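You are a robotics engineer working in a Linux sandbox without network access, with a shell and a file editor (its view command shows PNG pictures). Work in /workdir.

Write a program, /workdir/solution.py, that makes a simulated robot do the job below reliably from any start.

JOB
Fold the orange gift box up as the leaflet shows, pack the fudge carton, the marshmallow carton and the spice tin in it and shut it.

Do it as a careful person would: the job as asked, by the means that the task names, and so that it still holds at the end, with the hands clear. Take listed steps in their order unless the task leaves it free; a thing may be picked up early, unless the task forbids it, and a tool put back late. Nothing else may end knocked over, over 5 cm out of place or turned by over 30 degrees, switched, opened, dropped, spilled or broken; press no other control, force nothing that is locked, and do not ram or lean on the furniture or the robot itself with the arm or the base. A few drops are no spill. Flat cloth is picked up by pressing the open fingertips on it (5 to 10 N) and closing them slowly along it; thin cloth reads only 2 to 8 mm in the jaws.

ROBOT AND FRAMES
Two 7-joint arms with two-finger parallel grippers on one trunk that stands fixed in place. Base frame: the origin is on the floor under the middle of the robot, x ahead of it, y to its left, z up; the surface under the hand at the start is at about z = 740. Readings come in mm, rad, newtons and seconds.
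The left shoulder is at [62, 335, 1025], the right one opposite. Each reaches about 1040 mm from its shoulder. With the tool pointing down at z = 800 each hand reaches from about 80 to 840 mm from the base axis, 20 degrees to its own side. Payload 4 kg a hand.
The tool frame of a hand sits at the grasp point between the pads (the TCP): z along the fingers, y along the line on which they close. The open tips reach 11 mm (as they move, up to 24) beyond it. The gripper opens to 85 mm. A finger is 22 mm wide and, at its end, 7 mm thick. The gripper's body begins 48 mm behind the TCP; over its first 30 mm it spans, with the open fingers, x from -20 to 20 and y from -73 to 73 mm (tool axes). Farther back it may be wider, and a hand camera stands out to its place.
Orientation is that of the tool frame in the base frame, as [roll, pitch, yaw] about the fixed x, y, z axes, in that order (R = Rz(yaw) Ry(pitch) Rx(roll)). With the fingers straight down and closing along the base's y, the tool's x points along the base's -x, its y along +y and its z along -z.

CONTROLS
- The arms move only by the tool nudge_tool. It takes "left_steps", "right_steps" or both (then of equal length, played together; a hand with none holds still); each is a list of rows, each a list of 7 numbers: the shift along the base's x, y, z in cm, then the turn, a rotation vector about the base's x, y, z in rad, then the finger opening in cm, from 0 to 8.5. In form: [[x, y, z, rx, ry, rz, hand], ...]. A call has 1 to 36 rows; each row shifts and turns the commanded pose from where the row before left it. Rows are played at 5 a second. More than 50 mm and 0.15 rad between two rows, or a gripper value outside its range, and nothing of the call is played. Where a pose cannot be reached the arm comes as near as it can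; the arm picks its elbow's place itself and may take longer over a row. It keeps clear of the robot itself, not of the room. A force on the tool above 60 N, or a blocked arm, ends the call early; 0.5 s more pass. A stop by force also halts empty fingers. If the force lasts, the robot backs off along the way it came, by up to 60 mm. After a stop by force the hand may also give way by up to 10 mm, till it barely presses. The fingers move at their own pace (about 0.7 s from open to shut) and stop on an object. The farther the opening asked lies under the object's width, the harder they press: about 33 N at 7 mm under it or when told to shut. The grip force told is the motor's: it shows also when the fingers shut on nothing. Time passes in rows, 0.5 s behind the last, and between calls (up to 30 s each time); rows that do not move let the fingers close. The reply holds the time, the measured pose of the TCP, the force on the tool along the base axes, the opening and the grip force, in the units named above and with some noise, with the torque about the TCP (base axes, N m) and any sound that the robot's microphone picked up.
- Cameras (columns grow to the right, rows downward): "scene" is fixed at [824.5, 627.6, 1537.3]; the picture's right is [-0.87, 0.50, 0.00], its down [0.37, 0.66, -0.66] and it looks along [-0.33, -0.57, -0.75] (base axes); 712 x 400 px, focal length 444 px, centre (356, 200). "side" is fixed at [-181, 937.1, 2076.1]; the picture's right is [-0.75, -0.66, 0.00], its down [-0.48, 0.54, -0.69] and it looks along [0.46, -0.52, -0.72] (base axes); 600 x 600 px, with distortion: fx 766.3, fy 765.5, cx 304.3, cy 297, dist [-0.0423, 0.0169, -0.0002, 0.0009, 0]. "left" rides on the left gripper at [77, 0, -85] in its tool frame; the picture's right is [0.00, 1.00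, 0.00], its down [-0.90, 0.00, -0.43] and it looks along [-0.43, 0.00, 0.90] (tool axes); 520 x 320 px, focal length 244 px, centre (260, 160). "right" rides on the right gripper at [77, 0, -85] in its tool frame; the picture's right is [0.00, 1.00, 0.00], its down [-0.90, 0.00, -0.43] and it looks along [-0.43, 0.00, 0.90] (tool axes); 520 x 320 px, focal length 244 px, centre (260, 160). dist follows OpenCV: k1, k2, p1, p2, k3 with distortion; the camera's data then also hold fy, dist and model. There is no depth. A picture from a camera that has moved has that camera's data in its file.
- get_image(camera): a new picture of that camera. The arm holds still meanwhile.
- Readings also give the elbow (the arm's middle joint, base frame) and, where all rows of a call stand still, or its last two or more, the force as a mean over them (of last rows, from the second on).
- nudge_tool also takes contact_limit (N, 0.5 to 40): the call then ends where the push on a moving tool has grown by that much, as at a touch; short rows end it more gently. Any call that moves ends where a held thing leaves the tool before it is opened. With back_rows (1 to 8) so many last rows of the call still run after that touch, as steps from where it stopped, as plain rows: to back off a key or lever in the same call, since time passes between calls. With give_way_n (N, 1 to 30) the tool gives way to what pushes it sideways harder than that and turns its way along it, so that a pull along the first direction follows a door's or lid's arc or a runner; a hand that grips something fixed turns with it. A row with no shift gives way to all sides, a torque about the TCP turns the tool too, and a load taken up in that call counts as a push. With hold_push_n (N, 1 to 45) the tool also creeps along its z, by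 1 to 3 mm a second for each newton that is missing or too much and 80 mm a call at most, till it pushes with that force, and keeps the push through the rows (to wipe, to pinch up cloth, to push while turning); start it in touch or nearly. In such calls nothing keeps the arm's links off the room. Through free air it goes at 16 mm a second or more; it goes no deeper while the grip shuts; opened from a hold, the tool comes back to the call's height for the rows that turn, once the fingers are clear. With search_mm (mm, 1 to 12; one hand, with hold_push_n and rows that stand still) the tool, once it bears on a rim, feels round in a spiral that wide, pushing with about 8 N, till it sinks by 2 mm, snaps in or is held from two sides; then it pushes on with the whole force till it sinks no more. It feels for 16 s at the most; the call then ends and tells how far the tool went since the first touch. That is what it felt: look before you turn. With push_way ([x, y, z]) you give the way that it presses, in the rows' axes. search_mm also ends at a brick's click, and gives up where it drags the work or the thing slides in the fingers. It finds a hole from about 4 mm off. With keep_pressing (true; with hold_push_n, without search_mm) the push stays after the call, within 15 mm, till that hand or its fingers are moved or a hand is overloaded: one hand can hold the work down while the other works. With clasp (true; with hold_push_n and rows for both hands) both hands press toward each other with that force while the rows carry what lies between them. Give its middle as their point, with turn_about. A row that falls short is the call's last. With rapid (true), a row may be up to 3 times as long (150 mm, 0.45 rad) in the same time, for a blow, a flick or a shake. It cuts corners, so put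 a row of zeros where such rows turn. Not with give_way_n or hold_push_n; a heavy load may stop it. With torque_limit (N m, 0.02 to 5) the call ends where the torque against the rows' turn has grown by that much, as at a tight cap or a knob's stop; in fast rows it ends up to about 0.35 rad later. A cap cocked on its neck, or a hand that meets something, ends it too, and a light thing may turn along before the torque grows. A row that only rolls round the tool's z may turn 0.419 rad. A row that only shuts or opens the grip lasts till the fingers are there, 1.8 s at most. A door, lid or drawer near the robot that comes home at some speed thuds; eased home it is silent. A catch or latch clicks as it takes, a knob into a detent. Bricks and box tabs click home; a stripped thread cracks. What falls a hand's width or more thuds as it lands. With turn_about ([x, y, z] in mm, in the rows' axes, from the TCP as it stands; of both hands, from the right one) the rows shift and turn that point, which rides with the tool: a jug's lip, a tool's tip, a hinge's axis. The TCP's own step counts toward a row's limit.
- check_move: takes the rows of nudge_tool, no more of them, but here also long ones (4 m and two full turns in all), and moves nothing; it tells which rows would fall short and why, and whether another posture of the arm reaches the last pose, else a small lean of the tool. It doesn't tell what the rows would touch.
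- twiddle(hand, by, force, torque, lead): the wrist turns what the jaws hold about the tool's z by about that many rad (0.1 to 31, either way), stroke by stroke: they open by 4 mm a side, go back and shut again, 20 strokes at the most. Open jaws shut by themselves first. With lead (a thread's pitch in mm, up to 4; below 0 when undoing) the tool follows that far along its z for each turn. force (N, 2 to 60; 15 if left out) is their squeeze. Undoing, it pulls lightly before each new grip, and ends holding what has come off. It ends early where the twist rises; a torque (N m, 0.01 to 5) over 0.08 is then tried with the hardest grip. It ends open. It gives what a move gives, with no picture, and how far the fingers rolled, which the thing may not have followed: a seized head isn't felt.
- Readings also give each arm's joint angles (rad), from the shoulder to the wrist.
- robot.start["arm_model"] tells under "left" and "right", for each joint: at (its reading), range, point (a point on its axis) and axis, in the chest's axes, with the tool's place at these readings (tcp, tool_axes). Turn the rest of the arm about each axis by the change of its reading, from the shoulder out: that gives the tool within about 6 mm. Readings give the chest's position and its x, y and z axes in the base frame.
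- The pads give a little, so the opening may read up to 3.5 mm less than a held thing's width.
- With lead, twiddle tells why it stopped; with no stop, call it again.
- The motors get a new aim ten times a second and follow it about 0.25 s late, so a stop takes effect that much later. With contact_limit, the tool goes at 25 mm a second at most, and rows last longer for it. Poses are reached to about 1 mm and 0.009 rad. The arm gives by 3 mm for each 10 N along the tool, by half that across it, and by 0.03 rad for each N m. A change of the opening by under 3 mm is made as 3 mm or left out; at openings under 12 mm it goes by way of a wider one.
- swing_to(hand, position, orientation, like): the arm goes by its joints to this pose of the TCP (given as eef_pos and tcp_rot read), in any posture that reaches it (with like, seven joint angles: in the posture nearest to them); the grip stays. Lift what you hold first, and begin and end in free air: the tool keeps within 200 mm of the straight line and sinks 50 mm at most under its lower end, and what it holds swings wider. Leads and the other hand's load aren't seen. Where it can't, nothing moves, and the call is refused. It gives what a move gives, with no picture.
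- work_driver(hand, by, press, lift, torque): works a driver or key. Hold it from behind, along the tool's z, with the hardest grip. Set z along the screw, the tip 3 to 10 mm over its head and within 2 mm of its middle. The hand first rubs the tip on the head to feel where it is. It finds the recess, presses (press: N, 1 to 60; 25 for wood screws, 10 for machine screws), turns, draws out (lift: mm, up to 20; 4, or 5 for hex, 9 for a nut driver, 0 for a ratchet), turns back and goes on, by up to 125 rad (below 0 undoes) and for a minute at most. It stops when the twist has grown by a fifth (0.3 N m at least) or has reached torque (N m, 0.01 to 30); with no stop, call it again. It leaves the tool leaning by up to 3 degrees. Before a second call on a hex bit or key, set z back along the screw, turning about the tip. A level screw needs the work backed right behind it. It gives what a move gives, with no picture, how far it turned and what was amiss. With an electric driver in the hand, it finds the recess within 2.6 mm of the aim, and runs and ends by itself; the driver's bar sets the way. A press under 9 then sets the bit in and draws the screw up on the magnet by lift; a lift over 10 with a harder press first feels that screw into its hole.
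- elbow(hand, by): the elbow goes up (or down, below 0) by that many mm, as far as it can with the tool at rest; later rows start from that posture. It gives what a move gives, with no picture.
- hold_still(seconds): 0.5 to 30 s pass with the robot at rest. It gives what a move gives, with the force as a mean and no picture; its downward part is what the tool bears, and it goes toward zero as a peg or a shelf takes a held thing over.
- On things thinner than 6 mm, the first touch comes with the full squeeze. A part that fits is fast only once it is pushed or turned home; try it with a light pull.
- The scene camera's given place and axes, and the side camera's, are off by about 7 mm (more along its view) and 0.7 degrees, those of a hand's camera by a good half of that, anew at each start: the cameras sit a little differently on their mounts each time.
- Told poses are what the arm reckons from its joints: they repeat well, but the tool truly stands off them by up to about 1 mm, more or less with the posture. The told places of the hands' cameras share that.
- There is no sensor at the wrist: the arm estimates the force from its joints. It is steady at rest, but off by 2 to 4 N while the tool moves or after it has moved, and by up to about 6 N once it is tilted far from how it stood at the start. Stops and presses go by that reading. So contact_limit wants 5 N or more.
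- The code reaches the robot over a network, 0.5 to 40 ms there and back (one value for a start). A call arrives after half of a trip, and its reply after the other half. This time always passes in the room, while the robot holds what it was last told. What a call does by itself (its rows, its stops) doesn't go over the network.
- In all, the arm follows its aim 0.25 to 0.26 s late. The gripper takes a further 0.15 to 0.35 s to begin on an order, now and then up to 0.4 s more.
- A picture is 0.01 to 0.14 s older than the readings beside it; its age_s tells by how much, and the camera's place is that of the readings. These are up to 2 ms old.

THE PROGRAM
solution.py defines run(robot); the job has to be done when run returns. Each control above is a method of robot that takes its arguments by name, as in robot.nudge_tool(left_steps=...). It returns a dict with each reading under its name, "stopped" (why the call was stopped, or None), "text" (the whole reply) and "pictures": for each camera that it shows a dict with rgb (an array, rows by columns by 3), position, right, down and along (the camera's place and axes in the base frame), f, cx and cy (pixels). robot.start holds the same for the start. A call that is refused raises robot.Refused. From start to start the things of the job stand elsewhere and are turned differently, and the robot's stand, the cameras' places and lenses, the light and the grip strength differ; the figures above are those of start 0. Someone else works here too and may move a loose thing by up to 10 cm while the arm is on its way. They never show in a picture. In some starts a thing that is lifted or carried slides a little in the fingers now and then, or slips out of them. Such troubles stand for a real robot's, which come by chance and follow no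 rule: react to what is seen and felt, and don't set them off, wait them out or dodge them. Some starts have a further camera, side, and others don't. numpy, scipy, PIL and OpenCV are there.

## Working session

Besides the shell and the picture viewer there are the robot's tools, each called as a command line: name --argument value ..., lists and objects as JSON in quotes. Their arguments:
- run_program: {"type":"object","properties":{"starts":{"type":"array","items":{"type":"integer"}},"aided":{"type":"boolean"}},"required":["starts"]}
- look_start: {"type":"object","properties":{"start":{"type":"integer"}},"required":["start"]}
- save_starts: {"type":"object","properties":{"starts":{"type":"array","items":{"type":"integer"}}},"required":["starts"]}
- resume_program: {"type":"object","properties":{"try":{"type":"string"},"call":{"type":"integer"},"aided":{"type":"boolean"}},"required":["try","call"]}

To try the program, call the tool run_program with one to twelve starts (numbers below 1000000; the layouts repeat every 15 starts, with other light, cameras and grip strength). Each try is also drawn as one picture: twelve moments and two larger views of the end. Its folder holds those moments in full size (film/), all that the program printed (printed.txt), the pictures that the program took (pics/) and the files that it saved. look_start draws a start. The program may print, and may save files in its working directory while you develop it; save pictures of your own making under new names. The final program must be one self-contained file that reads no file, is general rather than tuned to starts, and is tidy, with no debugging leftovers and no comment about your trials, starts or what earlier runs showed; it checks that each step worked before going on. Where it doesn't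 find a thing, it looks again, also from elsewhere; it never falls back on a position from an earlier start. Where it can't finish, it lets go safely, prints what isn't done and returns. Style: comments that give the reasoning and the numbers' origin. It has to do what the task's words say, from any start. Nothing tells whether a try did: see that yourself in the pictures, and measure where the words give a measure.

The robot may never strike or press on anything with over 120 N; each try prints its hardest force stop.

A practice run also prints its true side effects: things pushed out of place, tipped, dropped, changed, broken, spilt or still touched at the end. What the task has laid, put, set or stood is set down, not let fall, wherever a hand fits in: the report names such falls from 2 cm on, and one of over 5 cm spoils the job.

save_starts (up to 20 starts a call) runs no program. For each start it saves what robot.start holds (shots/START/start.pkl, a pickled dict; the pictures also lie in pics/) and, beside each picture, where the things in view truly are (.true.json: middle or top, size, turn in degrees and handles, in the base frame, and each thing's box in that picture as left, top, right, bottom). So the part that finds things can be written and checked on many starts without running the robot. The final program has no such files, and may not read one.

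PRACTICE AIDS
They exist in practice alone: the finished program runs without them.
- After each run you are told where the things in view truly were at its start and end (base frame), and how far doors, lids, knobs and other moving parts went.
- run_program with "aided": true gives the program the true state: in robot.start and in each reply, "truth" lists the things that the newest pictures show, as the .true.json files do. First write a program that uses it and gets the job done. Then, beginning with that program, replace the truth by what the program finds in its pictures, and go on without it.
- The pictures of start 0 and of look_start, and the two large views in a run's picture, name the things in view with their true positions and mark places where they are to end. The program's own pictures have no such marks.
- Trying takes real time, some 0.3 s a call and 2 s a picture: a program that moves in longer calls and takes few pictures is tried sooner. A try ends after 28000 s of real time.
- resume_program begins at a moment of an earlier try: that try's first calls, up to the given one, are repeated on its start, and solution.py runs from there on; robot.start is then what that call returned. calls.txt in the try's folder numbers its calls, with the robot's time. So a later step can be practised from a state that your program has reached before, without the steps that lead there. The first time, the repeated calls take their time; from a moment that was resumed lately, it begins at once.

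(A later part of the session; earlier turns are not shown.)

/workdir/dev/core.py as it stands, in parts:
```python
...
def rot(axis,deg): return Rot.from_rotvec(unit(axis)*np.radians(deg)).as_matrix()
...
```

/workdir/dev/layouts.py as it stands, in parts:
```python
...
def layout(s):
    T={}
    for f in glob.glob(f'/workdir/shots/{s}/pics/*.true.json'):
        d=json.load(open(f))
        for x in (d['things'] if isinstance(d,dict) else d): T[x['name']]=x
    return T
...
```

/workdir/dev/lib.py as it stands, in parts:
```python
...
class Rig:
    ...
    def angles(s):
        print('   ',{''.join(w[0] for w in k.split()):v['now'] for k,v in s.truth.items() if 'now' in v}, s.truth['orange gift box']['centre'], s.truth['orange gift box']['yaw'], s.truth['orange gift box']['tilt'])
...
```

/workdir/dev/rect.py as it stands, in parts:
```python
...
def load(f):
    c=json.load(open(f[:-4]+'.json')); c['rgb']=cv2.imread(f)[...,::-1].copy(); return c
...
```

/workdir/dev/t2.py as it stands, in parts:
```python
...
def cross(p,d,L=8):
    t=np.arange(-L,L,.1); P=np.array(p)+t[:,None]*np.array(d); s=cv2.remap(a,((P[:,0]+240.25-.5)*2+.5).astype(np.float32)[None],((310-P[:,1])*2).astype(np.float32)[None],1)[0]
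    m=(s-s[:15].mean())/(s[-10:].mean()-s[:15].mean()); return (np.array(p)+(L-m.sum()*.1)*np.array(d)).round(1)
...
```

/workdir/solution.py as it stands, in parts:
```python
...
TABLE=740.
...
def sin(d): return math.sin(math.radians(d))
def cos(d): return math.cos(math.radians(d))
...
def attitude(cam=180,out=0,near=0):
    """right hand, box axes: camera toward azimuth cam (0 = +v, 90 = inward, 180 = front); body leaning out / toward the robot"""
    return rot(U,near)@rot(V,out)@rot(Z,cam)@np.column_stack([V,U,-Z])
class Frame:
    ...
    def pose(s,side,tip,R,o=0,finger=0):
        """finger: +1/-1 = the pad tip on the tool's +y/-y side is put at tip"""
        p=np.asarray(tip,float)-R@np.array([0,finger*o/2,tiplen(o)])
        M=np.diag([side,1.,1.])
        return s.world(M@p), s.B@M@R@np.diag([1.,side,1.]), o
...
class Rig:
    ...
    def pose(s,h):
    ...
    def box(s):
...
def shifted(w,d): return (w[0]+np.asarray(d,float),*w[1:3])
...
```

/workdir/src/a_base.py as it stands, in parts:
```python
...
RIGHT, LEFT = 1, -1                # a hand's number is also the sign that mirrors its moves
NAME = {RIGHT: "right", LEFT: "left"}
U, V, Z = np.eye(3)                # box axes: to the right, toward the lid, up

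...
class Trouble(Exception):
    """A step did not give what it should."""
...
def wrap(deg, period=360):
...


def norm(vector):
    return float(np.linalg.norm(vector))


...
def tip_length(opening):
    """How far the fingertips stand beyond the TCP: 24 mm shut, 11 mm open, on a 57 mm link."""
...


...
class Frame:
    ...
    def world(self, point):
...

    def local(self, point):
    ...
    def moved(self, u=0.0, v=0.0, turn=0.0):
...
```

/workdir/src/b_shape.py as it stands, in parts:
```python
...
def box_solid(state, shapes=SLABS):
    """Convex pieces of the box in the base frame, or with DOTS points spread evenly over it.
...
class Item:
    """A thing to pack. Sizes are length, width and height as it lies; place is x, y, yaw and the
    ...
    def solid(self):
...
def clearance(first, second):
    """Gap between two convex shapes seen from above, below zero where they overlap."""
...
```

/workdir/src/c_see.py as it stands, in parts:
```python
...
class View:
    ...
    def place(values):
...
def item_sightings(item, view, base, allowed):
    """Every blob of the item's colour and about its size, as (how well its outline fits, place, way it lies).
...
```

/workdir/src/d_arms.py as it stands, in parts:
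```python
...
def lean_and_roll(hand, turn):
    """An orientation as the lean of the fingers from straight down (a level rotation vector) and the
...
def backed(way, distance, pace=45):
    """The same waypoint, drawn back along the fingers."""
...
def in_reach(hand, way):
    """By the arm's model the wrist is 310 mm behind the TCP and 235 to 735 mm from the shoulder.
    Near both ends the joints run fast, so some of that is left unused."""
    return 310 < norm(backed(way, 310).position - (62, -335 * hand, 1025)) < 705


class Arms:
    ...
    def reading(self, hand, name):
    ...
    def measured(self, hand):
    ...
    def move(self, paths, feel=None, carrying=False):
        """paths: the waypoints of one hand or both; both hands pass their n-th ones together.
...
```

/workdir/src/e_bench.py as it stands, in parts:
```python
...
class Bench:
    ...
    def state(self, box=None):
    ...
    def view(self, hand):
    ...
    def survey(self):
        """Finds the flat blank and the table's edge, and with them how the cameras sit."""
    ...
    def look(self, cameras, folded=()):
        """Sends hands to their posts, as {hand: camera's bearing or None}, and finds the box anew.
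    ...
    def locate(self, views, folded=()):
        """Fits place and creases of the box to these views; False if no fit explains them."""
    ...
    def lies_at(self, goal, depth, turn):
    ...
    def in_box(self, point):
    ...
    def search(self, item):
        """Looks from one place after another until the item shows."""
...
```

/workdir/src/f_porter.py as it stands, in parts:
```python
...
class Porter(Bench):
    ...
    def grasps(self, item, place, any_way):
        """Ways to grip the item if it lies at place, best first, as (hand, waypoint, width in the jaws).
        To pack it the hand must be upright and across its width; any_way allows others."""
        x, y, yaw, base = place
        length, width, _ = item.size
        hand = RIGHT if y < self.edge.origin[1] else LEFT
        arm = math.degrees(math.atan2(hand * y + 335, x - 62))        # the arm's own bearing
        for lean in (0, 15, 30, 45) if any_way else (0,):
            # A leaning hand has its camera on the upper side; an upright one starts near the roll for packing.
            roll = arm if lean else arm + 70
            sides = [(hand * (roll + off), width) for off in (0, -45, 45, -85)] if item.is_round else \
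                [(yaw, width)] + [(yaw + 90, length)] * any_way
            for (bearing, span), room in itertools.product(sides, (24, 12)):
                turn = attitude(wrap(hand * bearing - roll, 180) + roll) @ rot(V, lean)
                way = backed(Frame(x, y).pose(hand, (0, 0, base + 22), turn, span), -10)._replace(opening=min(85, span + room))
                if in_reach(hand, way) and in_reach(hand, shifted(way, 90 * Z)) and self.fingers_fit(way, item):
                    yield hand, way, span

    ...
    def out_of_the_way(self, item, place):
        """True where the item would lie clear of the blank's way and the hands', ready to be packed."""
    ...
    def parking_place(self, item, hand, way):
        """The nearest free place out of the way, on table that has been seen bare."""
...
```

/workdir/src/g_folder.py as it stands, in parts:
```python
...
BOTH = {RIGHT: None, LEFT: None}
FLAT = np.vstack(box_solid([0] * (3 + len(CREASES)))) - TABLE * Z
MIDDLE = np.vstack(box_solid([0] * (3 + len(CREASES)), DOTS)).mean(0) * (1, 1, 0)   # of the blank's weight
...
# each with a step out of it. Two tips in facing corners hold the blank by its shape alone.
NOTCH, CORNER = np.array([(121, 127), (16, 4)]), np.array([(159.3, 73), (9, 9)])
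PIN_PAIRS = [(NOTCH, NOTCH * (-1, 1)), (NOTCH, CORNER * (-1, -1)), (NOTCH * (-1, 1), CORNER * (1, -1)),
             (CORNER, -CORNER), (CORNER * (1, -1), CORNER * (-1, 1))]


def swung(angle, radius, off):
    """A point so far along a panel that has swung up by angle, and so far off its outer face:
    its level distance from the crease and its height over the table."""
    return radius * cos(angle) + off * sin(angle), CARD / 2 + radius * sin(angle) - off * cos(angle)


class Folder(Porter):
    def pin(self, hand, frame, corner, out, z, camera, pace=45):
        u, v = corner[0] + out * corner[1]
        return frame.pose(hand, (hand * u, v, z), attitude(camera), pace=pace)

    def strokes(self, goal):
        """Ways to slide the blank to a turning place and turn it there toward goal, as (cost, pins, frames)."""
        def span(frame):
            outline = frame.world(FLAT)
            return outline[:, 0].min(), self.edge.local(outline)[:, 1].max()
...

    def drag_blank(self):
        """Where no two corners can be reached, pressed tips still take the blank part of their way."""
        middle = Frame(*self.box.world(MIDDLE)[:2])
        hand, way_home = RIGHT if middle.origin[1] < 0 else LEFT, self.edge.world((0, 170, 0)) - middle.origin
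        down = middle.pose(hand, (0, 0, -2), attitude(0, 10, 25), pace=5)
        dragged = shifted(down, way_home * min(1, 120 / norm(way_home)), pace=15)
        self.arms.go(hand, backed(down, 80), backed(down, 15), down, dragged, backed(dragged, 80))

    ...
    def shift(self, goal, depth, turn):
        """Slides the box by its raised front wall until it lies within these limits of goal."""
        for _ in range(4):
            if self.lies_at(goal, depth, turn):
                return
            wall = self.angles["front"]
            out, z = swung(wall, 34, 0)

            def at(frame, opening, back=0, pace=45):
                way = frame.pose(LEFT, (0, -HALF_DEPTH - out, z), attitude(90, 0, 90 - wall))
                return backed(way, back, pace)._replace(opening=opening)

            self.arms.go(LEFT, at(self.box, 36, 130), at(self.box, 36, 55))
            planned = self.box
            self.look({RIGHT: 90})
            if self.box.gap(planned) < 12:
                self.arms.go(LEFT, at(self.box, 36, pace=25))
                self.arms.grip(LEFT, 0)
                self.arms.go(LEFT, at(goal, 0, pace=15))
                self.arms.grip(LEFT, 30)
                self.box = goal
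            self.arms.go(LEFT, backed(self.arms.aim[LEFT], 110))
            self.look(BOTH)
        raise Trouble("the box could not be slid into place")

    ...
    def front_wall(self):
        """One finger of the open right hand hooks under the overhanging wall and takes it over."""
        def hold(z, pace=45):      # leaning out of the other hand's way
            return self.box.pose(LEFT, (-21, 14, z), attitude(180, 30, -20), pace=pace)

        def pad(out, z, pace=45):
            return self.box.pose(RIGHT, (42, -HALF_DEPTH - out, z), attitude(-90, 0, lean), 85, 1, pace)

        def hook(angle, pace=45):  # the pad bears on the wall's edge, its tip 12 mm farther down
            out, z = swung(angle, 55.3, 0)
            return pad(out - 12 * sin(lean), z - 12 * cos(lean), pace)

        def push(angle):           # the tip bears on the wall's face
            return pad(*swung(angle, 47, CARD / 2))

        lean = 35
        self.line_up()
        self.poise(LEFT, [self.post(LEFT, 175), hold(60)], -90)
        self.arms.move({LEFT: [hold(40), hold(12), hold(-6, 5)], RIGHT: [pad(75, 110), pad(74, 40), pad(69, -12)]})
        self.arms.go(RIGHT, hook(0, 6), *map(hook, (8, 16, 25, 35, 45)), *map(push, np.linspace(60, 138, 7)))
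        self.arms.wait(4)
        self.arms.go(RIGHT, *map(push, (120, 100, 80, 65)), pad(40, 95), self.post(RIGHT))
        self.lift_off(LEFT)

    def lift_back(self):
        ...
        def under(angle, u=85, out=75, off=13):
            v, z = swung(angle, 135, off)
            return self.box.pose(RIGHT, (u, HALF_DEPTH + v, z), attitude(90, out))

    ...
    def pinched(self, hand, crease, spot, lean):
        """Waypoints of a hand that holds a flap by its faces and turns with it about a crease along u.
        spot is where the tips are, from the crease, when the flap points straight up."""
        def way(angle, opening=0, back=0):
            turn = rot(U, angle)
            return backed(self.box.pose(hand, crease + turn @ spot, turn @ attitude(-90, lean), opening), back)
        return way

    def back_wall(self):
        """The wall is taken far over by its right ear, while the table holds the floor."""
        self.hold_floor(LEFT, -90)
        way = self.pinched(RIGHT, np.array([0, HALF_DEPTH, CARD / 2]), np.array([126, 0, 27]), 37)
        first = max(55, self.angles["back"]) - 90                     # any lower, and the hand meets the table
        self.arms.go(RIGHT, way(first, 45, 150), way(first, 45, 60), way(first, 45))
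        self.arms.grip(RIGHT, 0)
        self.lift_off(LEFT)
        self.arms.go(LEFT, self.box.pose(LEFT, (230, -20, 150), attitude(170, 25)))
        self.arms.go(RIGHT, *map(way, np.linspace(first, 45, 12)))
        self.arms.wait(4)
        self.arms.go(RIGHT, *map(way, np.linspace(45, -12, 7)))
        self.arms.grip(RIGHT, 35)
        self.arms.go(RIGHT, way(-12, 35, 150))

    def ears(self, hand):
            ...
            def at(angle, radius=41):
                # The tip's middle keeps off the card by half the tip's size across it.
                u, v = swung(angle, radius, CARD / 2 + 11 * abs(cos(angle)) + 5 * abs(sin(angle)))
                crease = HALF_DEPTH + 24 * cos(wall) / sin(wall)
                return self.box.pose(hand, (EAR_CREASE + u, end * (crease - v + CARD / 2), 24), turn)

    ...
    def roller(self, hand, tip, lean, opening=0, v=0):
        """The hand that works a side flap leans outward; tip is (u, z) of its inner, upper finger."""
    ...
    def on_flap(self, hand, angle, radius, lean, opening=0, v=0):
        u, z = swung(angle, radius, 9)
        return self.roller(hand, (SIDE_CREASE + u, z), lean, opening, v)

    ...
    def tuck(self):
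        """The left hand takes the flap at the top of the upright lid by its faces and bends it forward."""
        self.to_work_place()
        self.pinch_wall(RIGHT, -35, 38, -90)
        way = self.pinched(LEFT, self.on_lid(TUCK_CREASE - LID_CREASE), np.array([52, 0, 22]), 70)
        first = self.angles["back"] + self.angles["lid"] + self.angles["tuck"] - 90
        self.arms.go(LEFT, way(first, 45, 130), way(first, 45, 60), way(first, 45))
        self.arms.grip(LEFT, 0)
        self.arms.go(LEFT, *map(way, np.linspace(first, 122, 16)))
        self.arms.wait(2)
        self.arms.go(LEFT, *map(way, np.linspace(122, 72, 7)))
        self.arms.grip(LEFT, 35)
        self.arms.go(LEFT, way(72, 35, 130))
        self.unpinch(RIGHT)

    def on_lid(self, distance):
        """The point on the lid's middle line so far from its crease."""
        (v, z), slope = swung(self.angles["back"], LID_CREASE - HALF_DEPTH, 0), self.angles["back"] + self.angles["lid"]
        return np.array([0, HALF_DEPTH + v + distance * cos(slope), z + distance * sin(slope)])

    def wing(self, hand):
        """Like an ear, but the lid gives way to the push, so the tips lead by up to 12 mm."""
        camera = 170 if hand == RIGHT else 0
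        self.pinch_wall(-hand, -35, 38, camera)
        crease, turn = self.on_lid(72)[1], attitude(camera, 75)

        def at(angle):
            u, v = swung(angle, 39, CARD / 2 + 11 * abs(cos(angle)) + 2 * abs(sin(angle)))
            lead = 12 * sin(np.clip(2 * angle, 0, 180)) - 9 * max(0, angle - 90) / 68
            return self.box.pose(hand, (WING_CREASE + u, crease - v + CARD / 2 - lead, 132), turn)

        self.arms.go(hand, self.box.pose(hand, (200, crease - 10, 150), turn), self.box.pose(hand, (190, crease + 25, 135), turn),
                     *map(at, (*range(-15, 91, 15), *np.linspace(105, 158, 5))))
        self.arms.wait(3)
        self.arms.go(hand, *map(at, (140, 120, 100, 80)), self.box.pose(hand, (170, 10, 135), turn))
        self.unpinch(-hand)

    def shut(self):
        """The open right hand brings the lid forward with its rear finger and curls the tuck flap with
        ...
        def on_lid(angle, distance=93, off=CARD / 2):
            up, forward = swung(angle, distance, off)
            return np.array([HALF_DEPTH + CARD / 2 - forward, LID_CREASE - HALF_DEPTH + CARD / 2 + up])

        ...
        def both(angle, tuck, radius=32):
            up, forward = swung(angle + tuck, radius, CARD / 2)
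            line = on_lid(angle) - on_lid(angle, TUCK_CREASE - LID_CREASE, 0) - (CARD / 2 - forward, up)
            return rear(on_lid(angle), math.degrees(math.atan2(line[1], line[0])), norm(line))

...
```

```bash
cd /workdir; python - <<'EOF'
s=open('src/g_folder.py').read()
def rep(a,b):
    global s
    assert s.count(a)==1,(a,s.count(a))
    s=s.replace(a,b)
rep('''def swung(angle, radius, off):
    """A point so far along a panel that has swung up by angle, and so far off its outer face:
    its level distance from the crease and its height over the table."""
    return radius * cos(angle) + off * sin(angle), CARD / 2 + radius * sin(angle) - off * cos(angle)
''','''# Creases seen along their length, as (distance from the box's middle, height).
WALL_FOOT, SIDE_FOOT = (HALF_DEPTH, CARD / 2), (SIDE_CREASE, CARD / 2)


def swung(crease, angle, radius, off=0.0):
    """The point so far along a panel that has swung up by angle, and so far off it on its outer side."""
    return np.add(crease, (radius * cos(angle) + off * sin(angle), radius * sin(angle) - off * cos(angle)))
''')
s=s.replace("(CORNER * (1, -1), CORNER * (-1, 1))]\n\n\n# Creases","(CORNER * (1, -1), CORNER * (-1, 1))]\n# Creases")
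rep("out, z = swung(wall, 34, 0)","out, z = swung(WALL_FOOT, wall, 34)")
rep("(0, -HALF_DEPTH - out, z), attitude(90, 0, 90 - wall)","(0, -out, z), attitude(90, 0, 90 - wall)")
rep("(42, -HALF_DEPTH - out, z)","(42, -out, z)")
rep("out, z = swung(angle, 55.3, 0)","out, z = swung(WALL_FOOT, angle, 55.3)")
rep("pad(*swung(angle, 47, CARD / 2))","pad(*swung(WALL_FOOT, angle, 47, CARD / 2))")
rep("[pad(75, 110), pad(74, 40), pad(69, -12)]","[pad(135, 110), pad(135, 40), pad(130, -12)]")
rep("pad(40, 95)","pad(100, 95)")
rep('''            v, z = swung(angle, 135, off)
            return self.box.pose(RIGHT, (u, HALF_DEPTH + v, z), attitude(90, out))''','''            return self.box.pose(RIGHT, (u, *swung(WALL_FOOT, angle, 135, off)), attitude(90, out))''')
rep('''                u, v = swung(angle, radius, CARD / 2 + 11 * abs(cos(angle)) + 5 * abs(sin(angle)))
                crease = HALF_DEPTH + 24 * cos(wall) / sin(wall)
                return self.box.pose(hand, (EAR_CREASE + u, end * (crease - v + CARD / 2), 24), turn)''','''                off = CARD / 2 + 11 * abs(cos(angle)) + 5 * abs(sin(angle))
                u, v = swung((EAR_CREASE, -HALF_DEPTH - 24 * cos(wall) / sin(wall)), angle, radius, off)
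                return self.box.pose(hand, (u, -end * v, 24), turn)''')
rep('''        u, z = swung(angle, radius, 9)
        return self.roller(hand, (SIDE_CREASE + u, z), lean, opening, v)''','''        return self.roller(hand, swung(SIDE_FOOT, angle, radius, 9), lean, opening, v)''')
rep('''        """Waypoints of a hand that holds a flap by its faces and turns with it about a crease along u.
        spot is where''','''        """Waypoints of a hand that holds a flap by its faces and turns with it about a crease at (v, z).
        spot is where''')
rep("self.box.pose(hand, crease + turn @ spot,","self.box.pose(hand, (0, *crease) + turn @ spot,")
rep("self.pinched(RIGHT, np.array([0, HALF_DEPTH, CARD / 2]), np.array([126, 0, 27]), 37)","self.pinched(RIGHT, WALL_FOOT, (126, 0, 27), 37)")
rep("self.pinched(LEFT, self.on_lid(TUCK_CREASE - LID_CREASE), np.array([52, 0, 22]), 70)","self.pinched(LEFT, self.on_lid(TUCK_CREASE - LID_CREASE), (52, 0, 22), 70)")
rep('''        """The point on the lid's middle line so far from its crease."""
        (v, z), slope = swung(self.angles["back"], LID_CREASE - HALF_DEPTH, 0), self.angles["back"] + self.angles["lid"]
        return np.array([0, HALF_DEPTH + v + distance * cos(slope), z + distance * sin(slope)])''','''        """(v, z) of the lid so far from its crease."""
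        crease = swung(WALL_FOOT, self.angles["back"], LID_CREASE - HALF_DEPTH)
        return swung(crease, self.angles["back"] + self.angles["lid"], distance)''')
rep("self.on_lid(72)[1]","self.on_lid(72)[0]")
rep('''            u, v = swung(angle, 39, CARD / 2 + 11 * abs(cos(angle)) + 2 * abs(sin(angle)))
''','''            u, v = swung((WING_CREASE, -crease), angle, 39, CARD / 2 + 11 * abs(cos(angle)) + 2 * abs(sin(angle)))
''')
rep("(WING_CREASE + u, crease - v + CARD / 2 - lead, 132)","(u, -v - lead, 132)")
rep('''            up, forward = swung(angle, distance, off)
            return np.array([HALF_DEPTH + CARD / 2 - forward, LID_CREASE - HALF_DEPTH + CARD / 2 + up])''','''            return swung(swung(WALL_FOOT, 90, LID_CREASE - HALF_DEPTH), 90 + angle, distance, off)''')
rep('''            up, forward = swung(angle + tuck, radius, CARD / 2)
            line = on_lid(angle) - on_lid(angle, TUCK_CREASE - LID_CREASE, 0) - (CARD / 2 - forward, up)
''','''            line = on_lid(angle) - swung(on_lid(angle, TUCK_CREASE - LID_CREASE, 0), 90 + angle + tuck, radius, CARD / 2)
''')
open('src/g_folder.py','w').write(s)
EOF
cat > src/h_job.py <<'EOF'

# ---------------------------------------------------------------------------------------------
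# The job: its steps in order, each one checked.

# A step: what it is, how it is done, the angles that its creases should come to, and any other check.
Step = namedtuple("Step", "what action angles done", defaults=[{}, lambda: True])


class Job(Folder):
    def steps(self):
        def pack(item, *slot):
            return Step(f"pack the {item.name}", partial(self.pack, item, *slot), done=lambda: self.in_box((*item.place[:2], 0)))

        def ears(hand):
            return Step(f"fold in the {NAME[hand]} ears", partial(self.ears, hand), {("front ear", hand): 88, ("back ear", hand): 88})

        def outer_wall(hand):
            return Step(f"raise the {NAME[hand]} outer wall", partial(self.outer_wall, hand), {("outer", hand): 49})

        def inner_wall(hand):
            return Step(f"lock the {NAME[hand]} inner wall", partial(self.inner_wall, hand),
                        {("outer", hand): 90, ("top", hand): 91, ("inner", hand): 87})

        def wing(hand):
            return Step(f"fold the lid's {NAME[hand]} flap", partial(self.wing, hand), {("wing", hand): 86})

        fudge, marshmallow, tin = self.items
        return [
            Step("move the things to be packed aside", self.clear_table,
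                 done=lambda: all(item.place is not None and self.out_of_the_way(item, item.place) for item in self.items)),
            Step("raise the front wall", self.front_wall, {"front": 72}),
            Step("lift the back wall", self.lift_back, {"back": 38}),
            Step("raise the back wall", self.back_wall, {"back": 76}),
            ears(RIGHT), ears(LEFT), outer_wall(LEFT), outer_wall(RIGHT), inner_wall(RIGHT), inner_wall(LEFT),
            # In a row from the left. The hand is too wide to put anything right against a wall, so the
            # finger beside the second carton pushes the first one there; the tin is held from the front.
            pack(fudge, -36, -36, 2, 180), pack(marshmallow, 22, 2, 2, 180), pack(tin, 55, 52, -10, 90),
            Step("fold the tuck flap", self.tuck, {"tuck": 67}), wing(LEFT), wing(RIGHT),
            Step("shut the lid", self.shut, {"lid": 91, "tuck": 89}),
        ]

    def let_go(self):
        """Sets down what is carried, frees what is pinched and draws both hands back."""
        def try_to(action, *arguments, **options):
            try:
                action(*arguments, **options)
            except Trouble as trouble:
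                print(f"while letting go: {trouble}")

        for hand in NAME:
            aim = self.arms.aim[hand]
            if hand == self.load and self.arms.measured(hand).opening > aim.opening + 2:
                try_to(self.arms.go, hand, shifted(aim, (TABLE + 25 - aim.position[2]) * Z), feel=6)
            try_to(self.arms.grip, hand, min(85, self.arms.measured(hand).opening + 20))
            if self.arms.aim[hand].position[2] < TABLE + 230:
                try_to(self.arms.go, hand, backed(self.arms.aim[hand], 90))
                try_to(self.arms.go, hand, shifted(self.arms.aim[hand], max(0, TABLE + 200 - self.arms.aim[hand].position[2]) * Z))
        self.load = None

    def carry_out(self, step):
        for _ in range(4):
            try:
                step.action()
                self.angles.update(step.angles)
            except Trouble as trouble:
                print(f"{step.what}: {trouble}")
                self.let_go()
            self.look(BOTH, step.angles)
            if step.done() and all(self.angles[name] > angle - 14 for name, angle in step.angles.items()):
                return
            print(f"{step.what}: not done yet")
        raise Trouble("four tries have failed")

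    def run(self):
        left = self.steps()
        try:
            self.survey()
            while left:
                self.carry_out(left[0])
                left.pop(0)
        except Trouble as trouble:
            self.let_go()
            print(f"Stopped: {trouble}. Not done: {', '.join(step.what for step in left)}.")
        else:
            print("The box is folded, packed and shut.")


def run(robot):
    Job(robot).run()
EOF
cat > dev/harness.py <<'EOF'


# ======================= DEV HARNESS =======================
import json, time, traceback
np.set_printoptions(precision=1, suppress=True, linewidth=220)
def tname(n):
    if isinstance(n, str): return {"front": "front wall", "back": "back wall", "lid": "lid", "tuck": "tuck flap"}[n]
    return NAME[n[1]] + " " + {"wing": "lid wing", "outer": "outer wall", "top": "wall top", "inner": "inner wall"}.get(n[0], n[0])
def short(n): return n[:2] if isinstance(n, str) else NAME[n[1]][0].upper() + "".join(w[0] for w in n[0].split())
class DevArms(Arms):
    n = 0; truth = {}
    def call(self, control, **a):
        try: rep = super().call(control, **a)
        except Trouble: print("  REFUSED", control); raise
        self.n += 1; self.note(rep)
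        odd = [l for l in rep["text"].split("\n") if l.strip() and not l.startswith(("t:", "left_", "right_", "chest", "left joints", "right joints", "stops so far"))]
        if odd and control != "get_image" and control != "swing_to":
            fr = [f for f in traceback.extract_stack() if f.name not in ("call", "move", "go", "grip", "carry")][-1]
            print(f"  #{self.n} {fr.name}:{fr.lineno} TEXT", [l[:230] for l in odd])
        big = {h: round(norm(self.reading(h, "force"))) for h in NAME}
        if max(big.values()) > 32: print(f"  #{self.n} force", big)
        return rep
    def note(self, rep):
        t = rep.get("truth")
        if t:
            for x in (t["things"] if isinstance(t, dict) else t): self.truth[x["name"].replace("orange gift box ", "")] = dict(x, n=self.n)
class Dev(Job):
    def __init__(self, robot):
        super().__init__(robot); self.arms = DevArms(robot); self.arms.note(robot.start)
    def report(self, state, share):
        T = self.arms.truth; b = T.get("orange gift box"); o = f"  #{self.arms.n} look q{share:.2f} at {state[:3]}"
        if b: o += f" err{np.r_[state[:2] - b['centre'][:2], wrap(state[2] - b['yaw'])]}" + (f" TILT{b['tilt']}" if b['tilt'] > 2 else "")
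        for n, a in zip(CREASES, state[3:]):
            t = T.get(tname(n)); t = t["now"] if t and t["n"] >= self.arms.n - 1 and "now" in t else None
            if abs(a) > 5 or (t and abs(t) > 5): o += f" {short(n)}{a:.0f}" + ("" if t is None else f"/{t:.0f}")
        print(o)
    def sight(self, item, views, least=0.6):
        S = sorted((round(s[0], 2) for v in views for s in item_sightings(item, v, lambda p: CARD * self.in_box(p), lambda p: True)), reverse=True)
        ok = super().sight(item, views, least); t = self.arms.truth.get(item.name)
        if ok or S: print(f"  #{self.arms.n} {item.name[:5]} {S[:3]}", *([item.place[:3], item.size[1], t and np.r_[item.place[:2] - t["centre"][:2], wrap(item.place[2] - t["yaw"], 180)]] if ok else ["no"]))
        return ok
    def save(self, k):
        d = dict(k=k, n=self.arms.n, eyes={h: [e.white.tolist(), e.mount.tolist()] for h, e in self.eyes.items()}, state=self.state().tolist(),
                 edge=[*self.edge.origin[:2].tolist(), float(self.edge.yaw)],
                 items=[[None if i.place is None else list(map(float, i.place)), i.size, i.is_round, i.handled] for i in self.items],
                 aim={h: [w.position.tolist(), w.turn.tolist(), float(w.opening)] for h, w in self.arms.aim.items()})
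        json.dump(d, open(f"state_{k}.json", "w"))
    def restore(self, d):
        for h, (w, m) in d["eyes"].items(): self.eyes[int(h)].white, self.eyes[int(h)].mount = np.float32(w), np.array(m)
        self.box, self.angles, self.edge = Frame(*d["state"][:3]), dict(zip(CREASES, d["state"][3:])), Frame(*d["edge"])
        for i, (p, s, r, hd) in zip(self.items, d["items"]): i.place, i.size, i.is_round, i.handled = None if p is None else np.array(p), tuple(s), r, hd
        for h, (p, R, o) in d["aim"].items(): self.arms.aim[int(h)] = Way(np.array(p), np.array(R), o)
        self.arms.n = d["n"]
    def run(self):
        steps = self.steps(); first = 0; t0 = time.time()
        try:
            d = None
            for c in RESUME:
                if abs(c["t"] - self.arms.reply["t"]) < 0.3: d = c
            if d: self.restore(d); first = d["k"]
            else:
                assert self.arms.reply["t"] < 1, self.arms.reply["t"]
                self.survey(); self.report(self.state(), 0); print("edge", self.edge.origin[0], self.edge.yaw, [e.mount for e in self.eyes.values()])
            for k in range(first, min(LAST + 1, len(steps))):
                print(f"STEP {k} {steps[k].what} #{self.arms.n} t={self.arms.reply['t']:.2f} real={time.time() - t0:.0f}"); self.save(k)
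                self.carry_out(steps[k])
            print(f"STEP {k + 1} END #{self.arms.n} t={self.arms.reply['t']:.2f} real={time.time() - t0:.0f}"); self.save(k + 1)
        except Trouble as trouble:
            print("STOPPED", trouble)
        except Exception:
            print(traceback.format_exc())
    def carry_out(self, step):
        self.fails = 0
        super().carry_out(step)
    def let_go(self):
        self.fails += 1
        if self.fails > MAXFAIL: raise Trouble("dev: enough")
        super().let_go()
def run(robot):
    Dev(robot).run()
EOF
cat > dev/build.py <<'EOF'
#!/usr/bin/env python
"""build.py final | build.py LAST [run:step ...]"""
import sys,glob,json,re,py_compile
src=''.join(open(f).read() for f in sorted(glob.glob('/workdir/src/*.py')))
if sys.argv[1]!='final':
    R=[]
    for a in sys.argv[2:]:
        r,k=a.split(':'); d=glob.glob(f'/workdir/runs/{r}*')[0]
        s=json.load(open(glob.glob(f'{d}/**/state_{k}.json',recursive=True)[0]))
        s['t']=float(re.search(rf'STEP {k} .* t=([\d.]+)',open(d+'/printed.txt').read()).group(1)); R.append(s); print(d,'call',s['n'],'t',s['t'])
    src+=f'\nLAST={sys.argv[1]}\nMAXFAIL=2\nRESUME={R!r}\n'+open('/workdir/dev/harness.py').read()
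open('/workdir/solution.py','w').write(src); py_compile.compile('/workdir/solution.py',doraise=True)
EOF
python dev/build.py 3; python -m pyflakes solution.py 2>&1 | head; cat > dev/t7.py <<'EOF'
# offline: planners on the 15 layouts
import glob,sys,time
exec(''.join(open(f).read() for f in sorted(glob.glob('/workdir/src/*.py'))))
np.set_printoptions(precision=0,suppress=True,linewidth=200)
sys.path.insert(0,'dev'); from layouts import layout
XE=[340,391,342,390,437,392,482,280,489,339,290,295,437,320,335]
class FakeView:
    bare=None
    def read(s,m,p): return True
for n in range(15):
    T=layout(n); b=T['orange gift box']; J=Job.__new__(Job)
    J.items=[Item("fudge carton", "black", (70, 42, 30)), Item("marshmallow carton", "green", (60, 42, 32)),Item("spice tin", "purple", (49, 49, 32), is_round=True)]
    J.box=Frame(*b['centre'][:2],b['yaw']); J.angles=dict.fromkeys(CREASES,0.); J.edge=Frame(XE[n],-30); J.overviews=[FakeView()]
    for i in J.items: i.place=np.array([*T[i.name]['centre'][:2],T[i.name]['yaw'],0.])
    o=f'{n} xe{XE[n]} rel{wrap(b["yaw"]+90):.0f} '
    for _ in range(5):
        w=[i for i in J.items if not J.out_of_the_way(i,i.place)]
        if not w: break
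        i=max(w,key=lambda i:any(J.grasps(i,i.place,True))); h,way,span=next(J.grasps(i,i.place,True)); lr=lean_and_roll(h,way.turn)
        p=J.parking_place(i,h,way); o+=f'{i.name[:2]}(lean{norm(lr[:2]):.0f} roll{lr[2]:.0f} sp{span}/{way.opening})->{p[:2]} '; i.place=p
    goal=J.edge.moved(v=90); t=time.time()
    for _ in range(5):
        if J.lies_at(goal,6,3): break
        c,pins,fr=min(J.strokes(goal),key=lambda s:s[0],default=(0,None,None))
        if not pins: o+=' NONE'; break
        gap=min(clearance(np.vstack(box_solid(J.state(f))),i.solid()) for f in fr for i in J.items)
        o+=f'| c{c:.0f} {[p[0].tolist() for p in pins.values()]} x{fr[1].origin[0]:.0f} ->{wrap(fr[-1].yaw+90):.0f} gap{gap:.0f}'; J.box=fr[-1]
    print(o,'%.1fs'%(time.time()-t))
EOF
python dev/t7.py
```

```text
python3.13: No module named pyflakes
0 xe340 rel-10 sp(lean0 roll79 sp49/73)->[ 720. -430.] | c2 [[121, 127], [-121, 127]] x371 ->0 gap59 1.3s
1 xe391 rel-25 fu(lean15 roll64 sp42/66)->[731. 425.] ma(lean0 roll165 sp42/66)->[471. 320.] sp(lean0 roll66 sp49/73)->[ 631. -430.] | c5 [[121, 127], [-159.3, -73.0]] x501 ->0 gap92 1.1s
2 xe342 rel148 ma(lean0 roll150 sp42/66)->[542. 365.] sp(lean0 roll86 sp49/73)->[ 602. -430.] | c144 [[-159.3, -73.0], [121, 127]] x583 ->88 gap37| c5 [[159.3, -73.0], [-121, 127]] x505 ->0 gap124 1.7s
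3 xe390 rel-109 sp(lean0 roll80 sp49/73)->[ 730. -430.] | c149 [[-121, 127], [159.3, -73.0]] x575 ->-94 gap89| c149 [[-121, 127], [159.3, -73.0]] x559 ->-94 gap180| c149 [[-121, 127], [159.3, -73.0]] x559 ->-94 gap180| c149 [[-121, 127], [159.3, -73.0]] x559 ->-94 gap180| c149 [[-121, 127], [159.3, -73.0]] x559 ->-94 gap180 4.4s
4 xe437 rel-5 fu(lean15 roll6 sp70/85)->[737. 365.] ma(lean0 roll137 sp42/66)->[617. 320.] | c5 [[121, 127], [-159.3, -73.0]] x542 ->0 gap85 0.8s
5 xe392 rel-142 fu(lean0 roll34 sp42/66)->[732. 320.] sp(lean0 roll64 sp49/73)->[ 712. -430.] | c152 [[-121, 127], [159.3, -73.0]] x604 ->-97 gap116| c152 [[-121, 127], [159.3, -73.0]] x564 ->-97 gap157| c152 [[-121, 127], [159.3, -73.0]] x564 ->-97 gap157| c152 [[-121, 127], [159.3, -73.0]] x564 ->-97 gap157| c152 [[-121, 127], [159.3, -73.0]] x564 ->-97 gap157 4.0s
6 xe482 rel-2 fu(lean15 roll10 sp42/66)->[742. 320.] sp(lean15 roll7 sp49/73)->[ 742. -430.] | c5 [[121, 127], [-159.3, -73.0]] x587 ->0 gap88 0.9s
7 xe280 rel138 fu(lean0 roll129 sp42/66)->[480. 320.] ma(lean0 roll29 sp42/66)->[620. 320.] | c134 [[-159.3, -73.0], [121, 127]] x540 ->78 gap71| c73 [[159.3, -73.0], [-121, 127]] x432 ->18 gap71| c3 [[121, 127], [-121, 127]] x363 ->0 gap103 1.2s
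8 xe489 rel17 fu(lean0 roll77 sp42/66)->[649. 320.] ma(lean30 roll-1 sp42/66)->[749. 380.] sp(lean15 roll7 sp49/73)->[ 729. -430.] | c5 [[159.3, -73.0], [-121, 127]] x596 ->0 gap90 0.9s
9 xe339 rel94 ma(lean0 roll153 sp42/66)->[579. 320.] sp(lean0 roll80 sp49/73)->[ 659. -430.] | c5 [[159.3, -73.0], [-121, 127]] x508 ->0 gap72 1.1s
10 xe290 rel110 fu(lean0 roll91 sp42/66)->[550. 320.] sp(lean0 roll73 sp49/73)->[ 670. -430.] | c136 [[-159.3, -73.0], [121, 127]] x526 ->80 gap77| c61 [[159.3, -73.0], [-121, 127]] x470 ->5 gap82| c2 [[121, 127], [-121, 127]] x320 ->0 gap117 2.0s
11 xe295 rel34 ma(lean0 roll120 sp42/66)->[515. 440.] sp(lean0 roll89 sp49/73)->[ 555. -430.] | c60 [[159.3, -73.0], [-121, 127]] x435 ->4 gap36| c2 [[121, 127], [-121, 127]] x325 ->0 gap166 1.5s
12 xe437 rel-75 fu(lean0 roll14 sp42/66)->[697. 320.] ma(lean0 roll10 sp42/66)->[577. 320.] sp(lean0 roll64 sp49/73)->[ 597. -430.]  NONE 1.1s
13 xe320 rel-122 sp(lean0 roll82 sp49/73)->[ 620. -430.] | c147 [[-121, 127], [159.3, -73.0]] x517 ->-92 gap137| c5 [[121, 127], [-159.3, -73.0]] x487 ->0 gap159 1.3s
14 xe335 rel166 sp(lean15 roll2 sp49/73)->[ 715. -430.] | c147 [[-159.3, -73.0], [121, 127]] x583 ->91 gap108| c5 [[159.3, -73.0], [-121, 127]] x501 ->0 gap112 1.5s
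```

```bash
cd /workdir; python - <<'EOF'
s=open('src/g_folder.py').read()
a=s.index("    def pin(self, hand, frame"); b=s.index("    def drag_blank")
s=s[:a]+'''    def risks(self, frame):
        """For each of GRIPS, what speaks against holding the blank so when it lies at frame."""
        outline, tips = frame.world(FLAT), frame.world(GRIPS[:, :, 0] + GRIPS[:, :, 1])
        # It must stay clear of the robot's beam (x = 168) and of the leaflet.
        near_things = max(0, 190 - outline[:, 0].min()) + max(0, self.edge.local(outline)[:, 1].max() - 440)
        off_table = self.edge.local(tips)[..., 1].min(1) < 5
        stretch = np.linalg.norm(tips[..., :2] - [(62, -335), (62, 335)], axis=2).max(1)
        line = tips[:, 1] - tips[:, 0]                                # beyond 70 degrees the arms would cross
        possible = (stretch < 712) & (line[:, 1] > cos(70) * np.linalg.norm(line, axis=1)) & (tips[..., 0].min(1) > 240)
        return np.where(possible, 10 * near_things + 10 * off_table + (stretch - 670).clip(0) / 10, np.inf)

    def stroke(self, goal):
        """Plans the blank's way to goal in turns of 10 degrees, each at the best of many places, with as few
        changes of grip as can be. Gives the first grip and the frames to go through with it."""
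        left = wrap(goal.yaw - self.box.yaw)
        places = [self.edge.world((u, v, 0)) for u in (-90, -45, 0, 45, 90) for v in range(90, 300, 20)]
        stations = [[self.box], *([Frame(*(place - rot(Z, yaw) @ MIDDLE)[:2], yaw) for place in places] for yaw in
                                  self.box.yaw + np.linspace(0, left, 2 + int(abs(left) / 10))), [goal]]
        # Backward from the goal: the cost to go from each frame, with the grip kept and with a change allowed.
        cost, plan = self.risks(goal)[None], []
        for here, there in reversed(list(zip(stations, stations[1:]))):
            travel = np.linalg.norm(np.array([a.world(MIDDLE) for a in here])[:, None] - [b.world(MIDDLE) for b in there], axis=2)
            onward, risk = travel[..., None] / 30 + cost, np.array([self.risks(frame) for frame in here])
            kept = risk + onward.min(1)
            cost = np.minimum(kept, risk + 60 + kept.min(1, keepdims=True))
            plan.insert(0, (there, onward.argmin(1), kept > cost))
        grip, frames, index = kept[0].argmin(), [self.box], 0
        if np.isinf(kept[0, grip]):
            return None, None
        for there, following, change in plan:
            if change[index, grip] or abs(frames[-1].yaw - self.box.yaw) > 100 > 0 != len(there) - 1:
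                break
            index = following[index, grip]
            frames.append(there[index])
        return dict(zip((RIGHT, LEFT), GRIPS[grip])), frames

    def slide_blank(self, goal):
        """A pad grips the card no better than the table does, so the blank is moved between two tips."""
        def paths(*stations, pace=45):
            return {hand: [frame.pose(hand, (corner + out * step) * (hand, 1, 1) + z * Z, attitude(cameras[hand]), pace=pace)
                           for frame, out, z in stations] for hand, (corner, step) in pins.items()}

        pins, frames = self.stroke(goal)
        if not pins:
            return self.drag_blank()
        heading = frames[0].yaw + wrap(frames[-1].yaw - frames[0].yaw) / 2 + 90
        cameras = {hand: 0 if abs(wrap(hand * heading - 30)) < 90 else 180 for hand in NAME}
        self.arms.move(paths((self.box, 1, 75)))
        if not self.locate([self.view(hand) for hand in NAME]) or self.box.gap(frames[0]) > 12:
            return None
        # The tips just graze the table; where one has to come over its edge, they stay a hair above it.
        over_edge = min(self.edge.local(frame.world(corner))[1] for frame in frames for corner, _ in pins.values()) < 8
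        z = 0.8 if over_edge else -0.3
        self.arms.move(paths((self.box, 1, 12)))
        self.arms.move(paths((self.box, 1, z), (self.box, 0.4, z), (self.box, 0, z), pace=7))
        self.arms.move(paths(*((frame, 0, z) for frame in frames[1:]), pace=20))
        self.box = frames[-1]
        return self.arms.move(paths((self.box, 0.5, z + 1), (self.box, 0.8, 15), (self.box, 1, 60)))

'''+s[b:]
s=s.replace('''            if change[index, grip] or abs(frames[-1].yaw - self.box.yaw) > 100 > 0 != len(there) - 1:
                break
''','''            if change[index, grip] or abs(wrap(there[0].yaw - self.box.yaw)) > 110:   # as far as the wrists roll
                break
''')
a=s.index("NOTCH, CORNER ="); b=s.index("# Creases seen")
s=s[:a]+'''NOTCH, CORNER = np.array([(121, 127, 0), (16, 4, 0)]), np.array([(159.3, 73, 0), (9, 9, 0)])
GRIPS = np.array([pair[::order] for order in (1, -1) for pair in (   # for the right hand and the left
    (NOTCH, NOTCH * (-1, 1, 1)), (NOTCH, -CORNER), (NOTCH * (-1, 1, 1), CORNER * (1, -1, 1)),
    (CORNER, -CORNER), (CORNER * (1, -1, 1), CORNER * (-1, 1, 1)))])
'''+s[b:]
open('src/g_folder.py','w').write(s)
s=open('dev/t7.py').read()
s=s.replace("c,pins,fr=min(J.strokes(goal),key=lambda s:s[0],default=(0,None,None))","pins,fr=J.stroke(goal)").replace("| c{c:.0f} {[p[0].tolist() for p in pins.values()]} x{fr[1].origin[0]:.0f} ->","| {[p[0][:2].astype(int).tolist() for p in pins.values()]} {fr[1].origin[:2]} {fr[-1].origin[:2]} risk{min(J.risks(f).min() for f in fr):.0f} ->")
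open('dev/t7.py','w').write(s)
EOF
python dev/t7.py | sed -E 's/(fu|ma|sp)\([^)]*\)->\[[^]]*\] //g'
```

```text
0 xe340 rel-10 | [[121, 127], [-121, 127]] [431. -20.] [430. -30.] risk0 ->0 gap59 0.1s
1 xe391 rel-25 | [[121, 127], [-159, -73]] [486.  -5.] [481. -30.] risk0 ->0 gap88 0.1s
2 xe342 rel148 | [[-159, -73], [121, 127]] [563. -62.] [521. -90.] risk0 ->99 gap37| [[159, -73], [-121, 127]] [521. -90.] [432. -30.] risk0 ->0 gap124 0.5s
3 xe390 rel-109 | [[-121, 127], [159, -73]] [580. 117.] [570. 119.] risk0 ->-99 gap81| [[121, 127], [-159, -73]] [570. 119.] [480. -30.] risk0 ->0 gap80 0.4s
4 xe437 rel-5 | [[121, 127], [-159, -73]] [547. -25.] [527. -30.] risk0 ->0 gap85 0.0s
5 xe392 rel-142 | [[-121, 127], [159, -73]] [609.  52.] [567.  75.] risk0 ->-95 gap72| [[121, 127], [-159, -73]] [547.  75.] [482. -30.] risk0 ->0 gap52 0.4s
6 xe482 rel-2 | [[159, 73], [-159, -73]] [572. -28.] [572. -30.] risk0 ->0 gap88 0.0s
7 xe280 rel138 | [[-159, -73], [121, 127]] [495. -70.] [459. -90.] risk0 ->99 gap72| [[159, -73], [-121, 127]] [459. -90.] [370. -30.] risk0 ->0 gap72 0.4s
8 xe489 rel17 | [[159, -73], [-159, 73]] [581. -48.] [579. -30.] risk0 ->0 gap91 0.1s
9 xe339 rel94 | [[159, -73], [-121, 127]] [493. -90.] [429. -30.] risk0 ->0 gap72 0.2s
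10 xe290 rel110 | [[-159, -73], [121, 127]] [481. -87.] [462. -90.] risk0 ->92 gap84| [[159, -73], [-121, 127]] [462. -90.] [380. -30.] risk0 ->0 gap84 0.4s
11 xe295 rel34 | [[159, -73], [-159, 73]] [415. -19.] [385. -30.] risk0 ->0 gap36 0.1s
12 xe437 rel-75  NONE 0.1s
13 xe320 rel-122 | [[-121, 127], [159, -73]] [542.  66.] [504.  75.] risk0 ->-84 gap137| [[121, 127], [-159, -73]] [504.  75.] [410. -30.] risk0 ->0 gap128 0.4s
14 xe335 rel166 | [[-159, -73], [121, 127]] [563. -45.] [513. -90.] risk0 ->98 gap108| [[159, -73], [-121, 127]] [513. -90.] [425. -30.] risk0 ->0 gap116 0.5s
```

```bash
cd /workdir; cat > dev/t8.py <<'EOF'
import glob,sys,time
exec(''.join(open(f).read() for f in sorted(glob.glob('/workdir/src/*.py'))))
np.set_printoptions(precision=0,suppress=True,linewidth=200)
sys.path.insert(0,'dev'); from layouts import layout
for n in (12,3,5,2):
    b=layout(n)['orange gift box']; f=Frame(*b['centre'][:2],b['yaw']); print(b['centre'],b['yaw'])
    tips=f.world(GRIPS[:,:,0]+GRIPS[:,:,1]); line=tips[:,1]-tips[:,0]
    for g,t,l in zip(GRIPS,tips,line):
        if l[1]>0: print('  ',g[:,0,:2].tolist(),t[:,:2].round().tolist(),np.linalg.norm(t[:,:2]-[(62,-335),(62,335)],axis=1),round(math.degrees(math.atan2(l[0],l[1]))))
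EOF
python dev/t8.py
```

```text
[599.0, -17.0, 741.0] -165.0
   [[121.0, 127.0], [-121.0, 127.0]] [[501.0, -179.0], [765.0, -108.0]] [465. 831.] 75
   [[121.0, 127.0], [-159.3, -73.0]] [[501.0, -179.0], [740.0, 106.0]] [465. 716.] 40
   [[-121.0, 127.0], [159.3, -73.0]] [[765.0, -108.0], [415.0, 19.0]] [739. 474.] -70
   [[159.3, 73.0], [-159.3, -73.0]] [[458.0, -140.0], [740.0, 106.0]] [441. 716.] 49
   [[-159.3, 73.0], [159.3, -73.0]] [[783.0, -53.0], [415.0, 19.0]] [774. 474.] -79
[619.0, 103.0, 741.0] 161.0
   [[121.0, 127.0], [-159.3, -73.0]] [[447.0, 24.0], [805.0, 126.0]] [526. 772.] 74
   [[-121.0, 127.0], [159.3, -73.0]] [[706.0, -65.0], [487.0, 235.0]] [698. 436.] -36
   [[159.3, 73.0], [-159.3, -73.0]] [[433.0, 80.0], [805.0, 126.0]] [557. 772.] 83
   [[-121.0, 127.0], [121.0, 127.0]] [[706.0, -65.0], [447.0, 24.0]] [698. 495.] -71
   [[-159.3, 73.0], [159.3, -73.0]] [[751.0, -29.0], [487.0, 235.0]] [754. 436.] -45
[591.0, -35.0, 741.0] 128.0
   [[-121.0, 127.0], [159.3, -73.0]] [[572.0, -224.0], [552.0, 148.0]] [522. 524.] -3
   [[-121.0, 127.0], [121.0, 127.0]] [[572.0, -224.0], [403.0, -8.0]] [522. 484.] -38
   [[-159.3, -73.0], [121.0, 127.0]] [[759.0, -117.0], [403.0, -8.0]] [730. 484.] -73
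   [[-159.3, -73.0], [159.3, 73.0]] [[759.0, -117.0], [423.0, 47.0]] [730. 462.] -64
   [[-159.3, 73.0], [159.3, -73.0]] [[630.0, -218.0], [552.0, 148.0]] [580. 524.] -12
[548.0, 72.0, 741.0] 58.0
   [[-121.0, 127.0], [159.3, -73.0]] [[364.0, 25.0], [707.0, 171.0]] [470. 665.] 67
   [[-121.0, 127.0], [121.0, 127.0]] [[364.0, 25.0], [510.0, 258.0]] [470. 454.] 32
   [[-159.3, -73.0], [121.0, 127.0]] [[528.0, -114.0], [510.0, 258.0]] [516. 454.] -3
   [[-159.3, -73.0], [159.3, 73.0]] [[528.0, -114.0], [568.0, 258.0]] [516. 511.] 6
   [[-159.3, 73.0], [159.3, -73.0]] [[389.0, -27.0], [707.0, 171.0]] [449. 665.] 58
```

```bash
cd /workdir; python - <<'EOF'
s=open('src/g_folder.py').read()
def rep(a,b):
    global s
    assert s.count(a)==1,(a,s.count(a))
    s=s.replace(a,b)
rep('''class Folder(Porter):
''','''def stretched(hand, way):
    """The same place for shut tips that point straight down, but if it is far, with the hand leaning toward
    its shoulder: each degree gains 5.8 mm. The tips rise by as much as their near edge would dip."""
    inward = (SHOULDER[hand] - way.position) * (1, 1, 0)
    lean = np.clip((norm(inward) - 685) / 5.8, 0, 10)
    turn = rot(np.cross(Z, inward) / norm(inward), lean) @ way.turn
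    return way._replace(position=way.position + tip_length(0) * (way.turn - turn)[:, 2] + 9 * sin(lean) * Z, turn=turn)


class Folder(Porter):
''')
rep('''        # It must stay clear of the robot's beam (x = 168) and of the leaflet.
        near_things = max(0, 190 - outline[:, 0].min()) + max(0, self.edge.local(outline)[:, 1].max() - 440)
''','''        # It must stay clear of the robot's beam (x = 168), of the leaflet and of the things set aside.
        near_things = (max(0, 190 - outline[:, 0].min()) + max(0, self.edge.local(outline)[:, 1].max() - 440)
                       + sum(max(0, 65 - np.linalg.norm(outline[:, :2] - item.place[:2], axis=1).min()) for item in self.items))
''')
rep("np.linalg.norm(tips[..., :2] - [(62, -335), (62, 335)], axis=2).max(1)","np.linalg.norm((tips - [SHOULDER[RIGHT], SHOULDER[LEFT]])[..., :2], axis=2).max(1)")
rep("(stretch < 712)","(stretch < 765)")
rep("(stretch - 670).clip(0) / 10","(stretch - 680).clip(0) / 5")
rep('''            return {hand: [frame.pose(hand, (corner + out * step) * (hand, 1, 1) + z * Z, attitude(cameras[hand]), pace=pace)
                           for frame, out, z in stations] for hand, (corner, step) in pins.items()}''','''            return {hand: [stretched(hand, frame.pose(hand, (corner + out * step) * (hand, 1, 1) + z * Z,
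                                                      attitude(cameras[hand]), pace=pace))
                           for frame, out, z in stations] for hand, (corner, step) in pins.items()}''')
open('src/g_folder.py','w').write(s)
s=open('src/d_arms.py').read()
rep("position - (62, -335 * hand, 1025))","position - SHOULDER[hand])")
open('src/d_arms.py','w').write(s)
s=open('src/f_porter.py').read()
rep("math.atan2(hand * y + 335, x - 62))        # the arm's own bearing","math.atan2(hand * (y - SHOULDER[hand][1]), x - SHOULDER[hand][0]))   # the arm's own bearing")
open('src/f_porter.py','w').write(s)
s=open('src/a_base.py').read()
rep('''U, V, Z = np.eye''','''SHOULDER = {hand: np.array([62, -335 * hand, 1025]) for hand in NAME}
U, V, Z = np.eye''')
open('src/a_base.py','w').write(s)
EOF
python dev/t7.py | sed -E 's/(fu|ma|sp)\([^)]*\)->\[[^]]*\] //g' | cut -c1-200; python dev/build.py 3
```

```text
0 xe340 rel-10 | [[121, 127], [-121, 127]] [431. -20.] [430. -30.] risk0 ->0 gap59 0.1s
1 xe391 rel-25 | [[121, 127], [-159, -73]] [486.  -5.] [481. -30.] risk0 ->0 gap88 0.1s
2 xe342 rel148 | [[-159, -73], [121, 127]] [563. -17.] [521. -45.] risk0 ->99 gap37| [[159, -73], [-121, 127]] [521. -45.] [432. -30.] risk0 ->0 gap79 0.6s
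3 xe390 rel-109 | [[-121, 127], [159, -73]] [580.  72.] [570.  74.] risk0 ->-99 gap89| [[121, 127], [-159, -73]] [570.  74.] [480. -30.] risk0 ->0 gap125 0.5s
4 xe437 rel-5 | [[121, 127], [-159, -73]] [547. -25.] [527. -30.] risk0 ->0 gap85 0.1s
5 xe392 rel-142 | [[-121, 127], [159, -73]] [609.   7.] [567.  30.] risk0 ->-95 gap114| [[121, 127], [-159, -73]] [547.  75.] [482. -30.] risk0 ->0 gap52 0.6s
6 xe482 rel-2 | [[159, 73], [-159, -73]] [572. -28.] [572. -30.] risk0 ->0 gap88 0.1s
7 xe280 rel138 | [[-159, -73], [121, 127]] [495. -70.] [459. -90.] risk0 ->99 gap72| [[159, -73], [-121, 127]] [459. -90.] [370. -30.] risk0 ->0 gap72 0.6s
8 xe489 rel17 | [[159, -73], [-159, 73]] [581. -48.] [579. -30.] risk0 ->0 gap91 0.1s
9 xe339 rel94 | [[159, -73], [-121, 127]] [493. -90.] [429. -30.] risk0 ->0 gap72 0.3s
10 xe290 rel110 | [[-159, -73], [121, 127]] [481. -87.] [462. -90.] risk0 ->92 gap84| [[159, -73], [-121, 127]] [462. -90.] [380. -30.] risk0 ->0 gap84 0.6s
11 xe295 rel34 | [[159, -73], [-159, 73]] [415. -19.] [385. -30.] risk0 ->0 gap36 0.1s
12 xe437 rel-75 | [[121, 127], [-159, -73]] [571.  28.] [527. -30.] risk0 ->0 gap78 0.2s
13 xe320 rel-122 | [[-121, 127], [159, -73]] [542.  66.] [504.  75.] risk0 ->-84 gap137| [[121, 127], [-159, -73]] [504.  75.] [410. -30.] risk0 ->0 gap128 0.5s
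14 xe335 rel166 | [[-159, -73], [121, 127]] [563. -45.] [513. -90.] risk0 ->98 gap108| [[159, -73], [-121, 127]] [513. -90.] [425. -30.] risk0 ->0 gap116 0.7s
```

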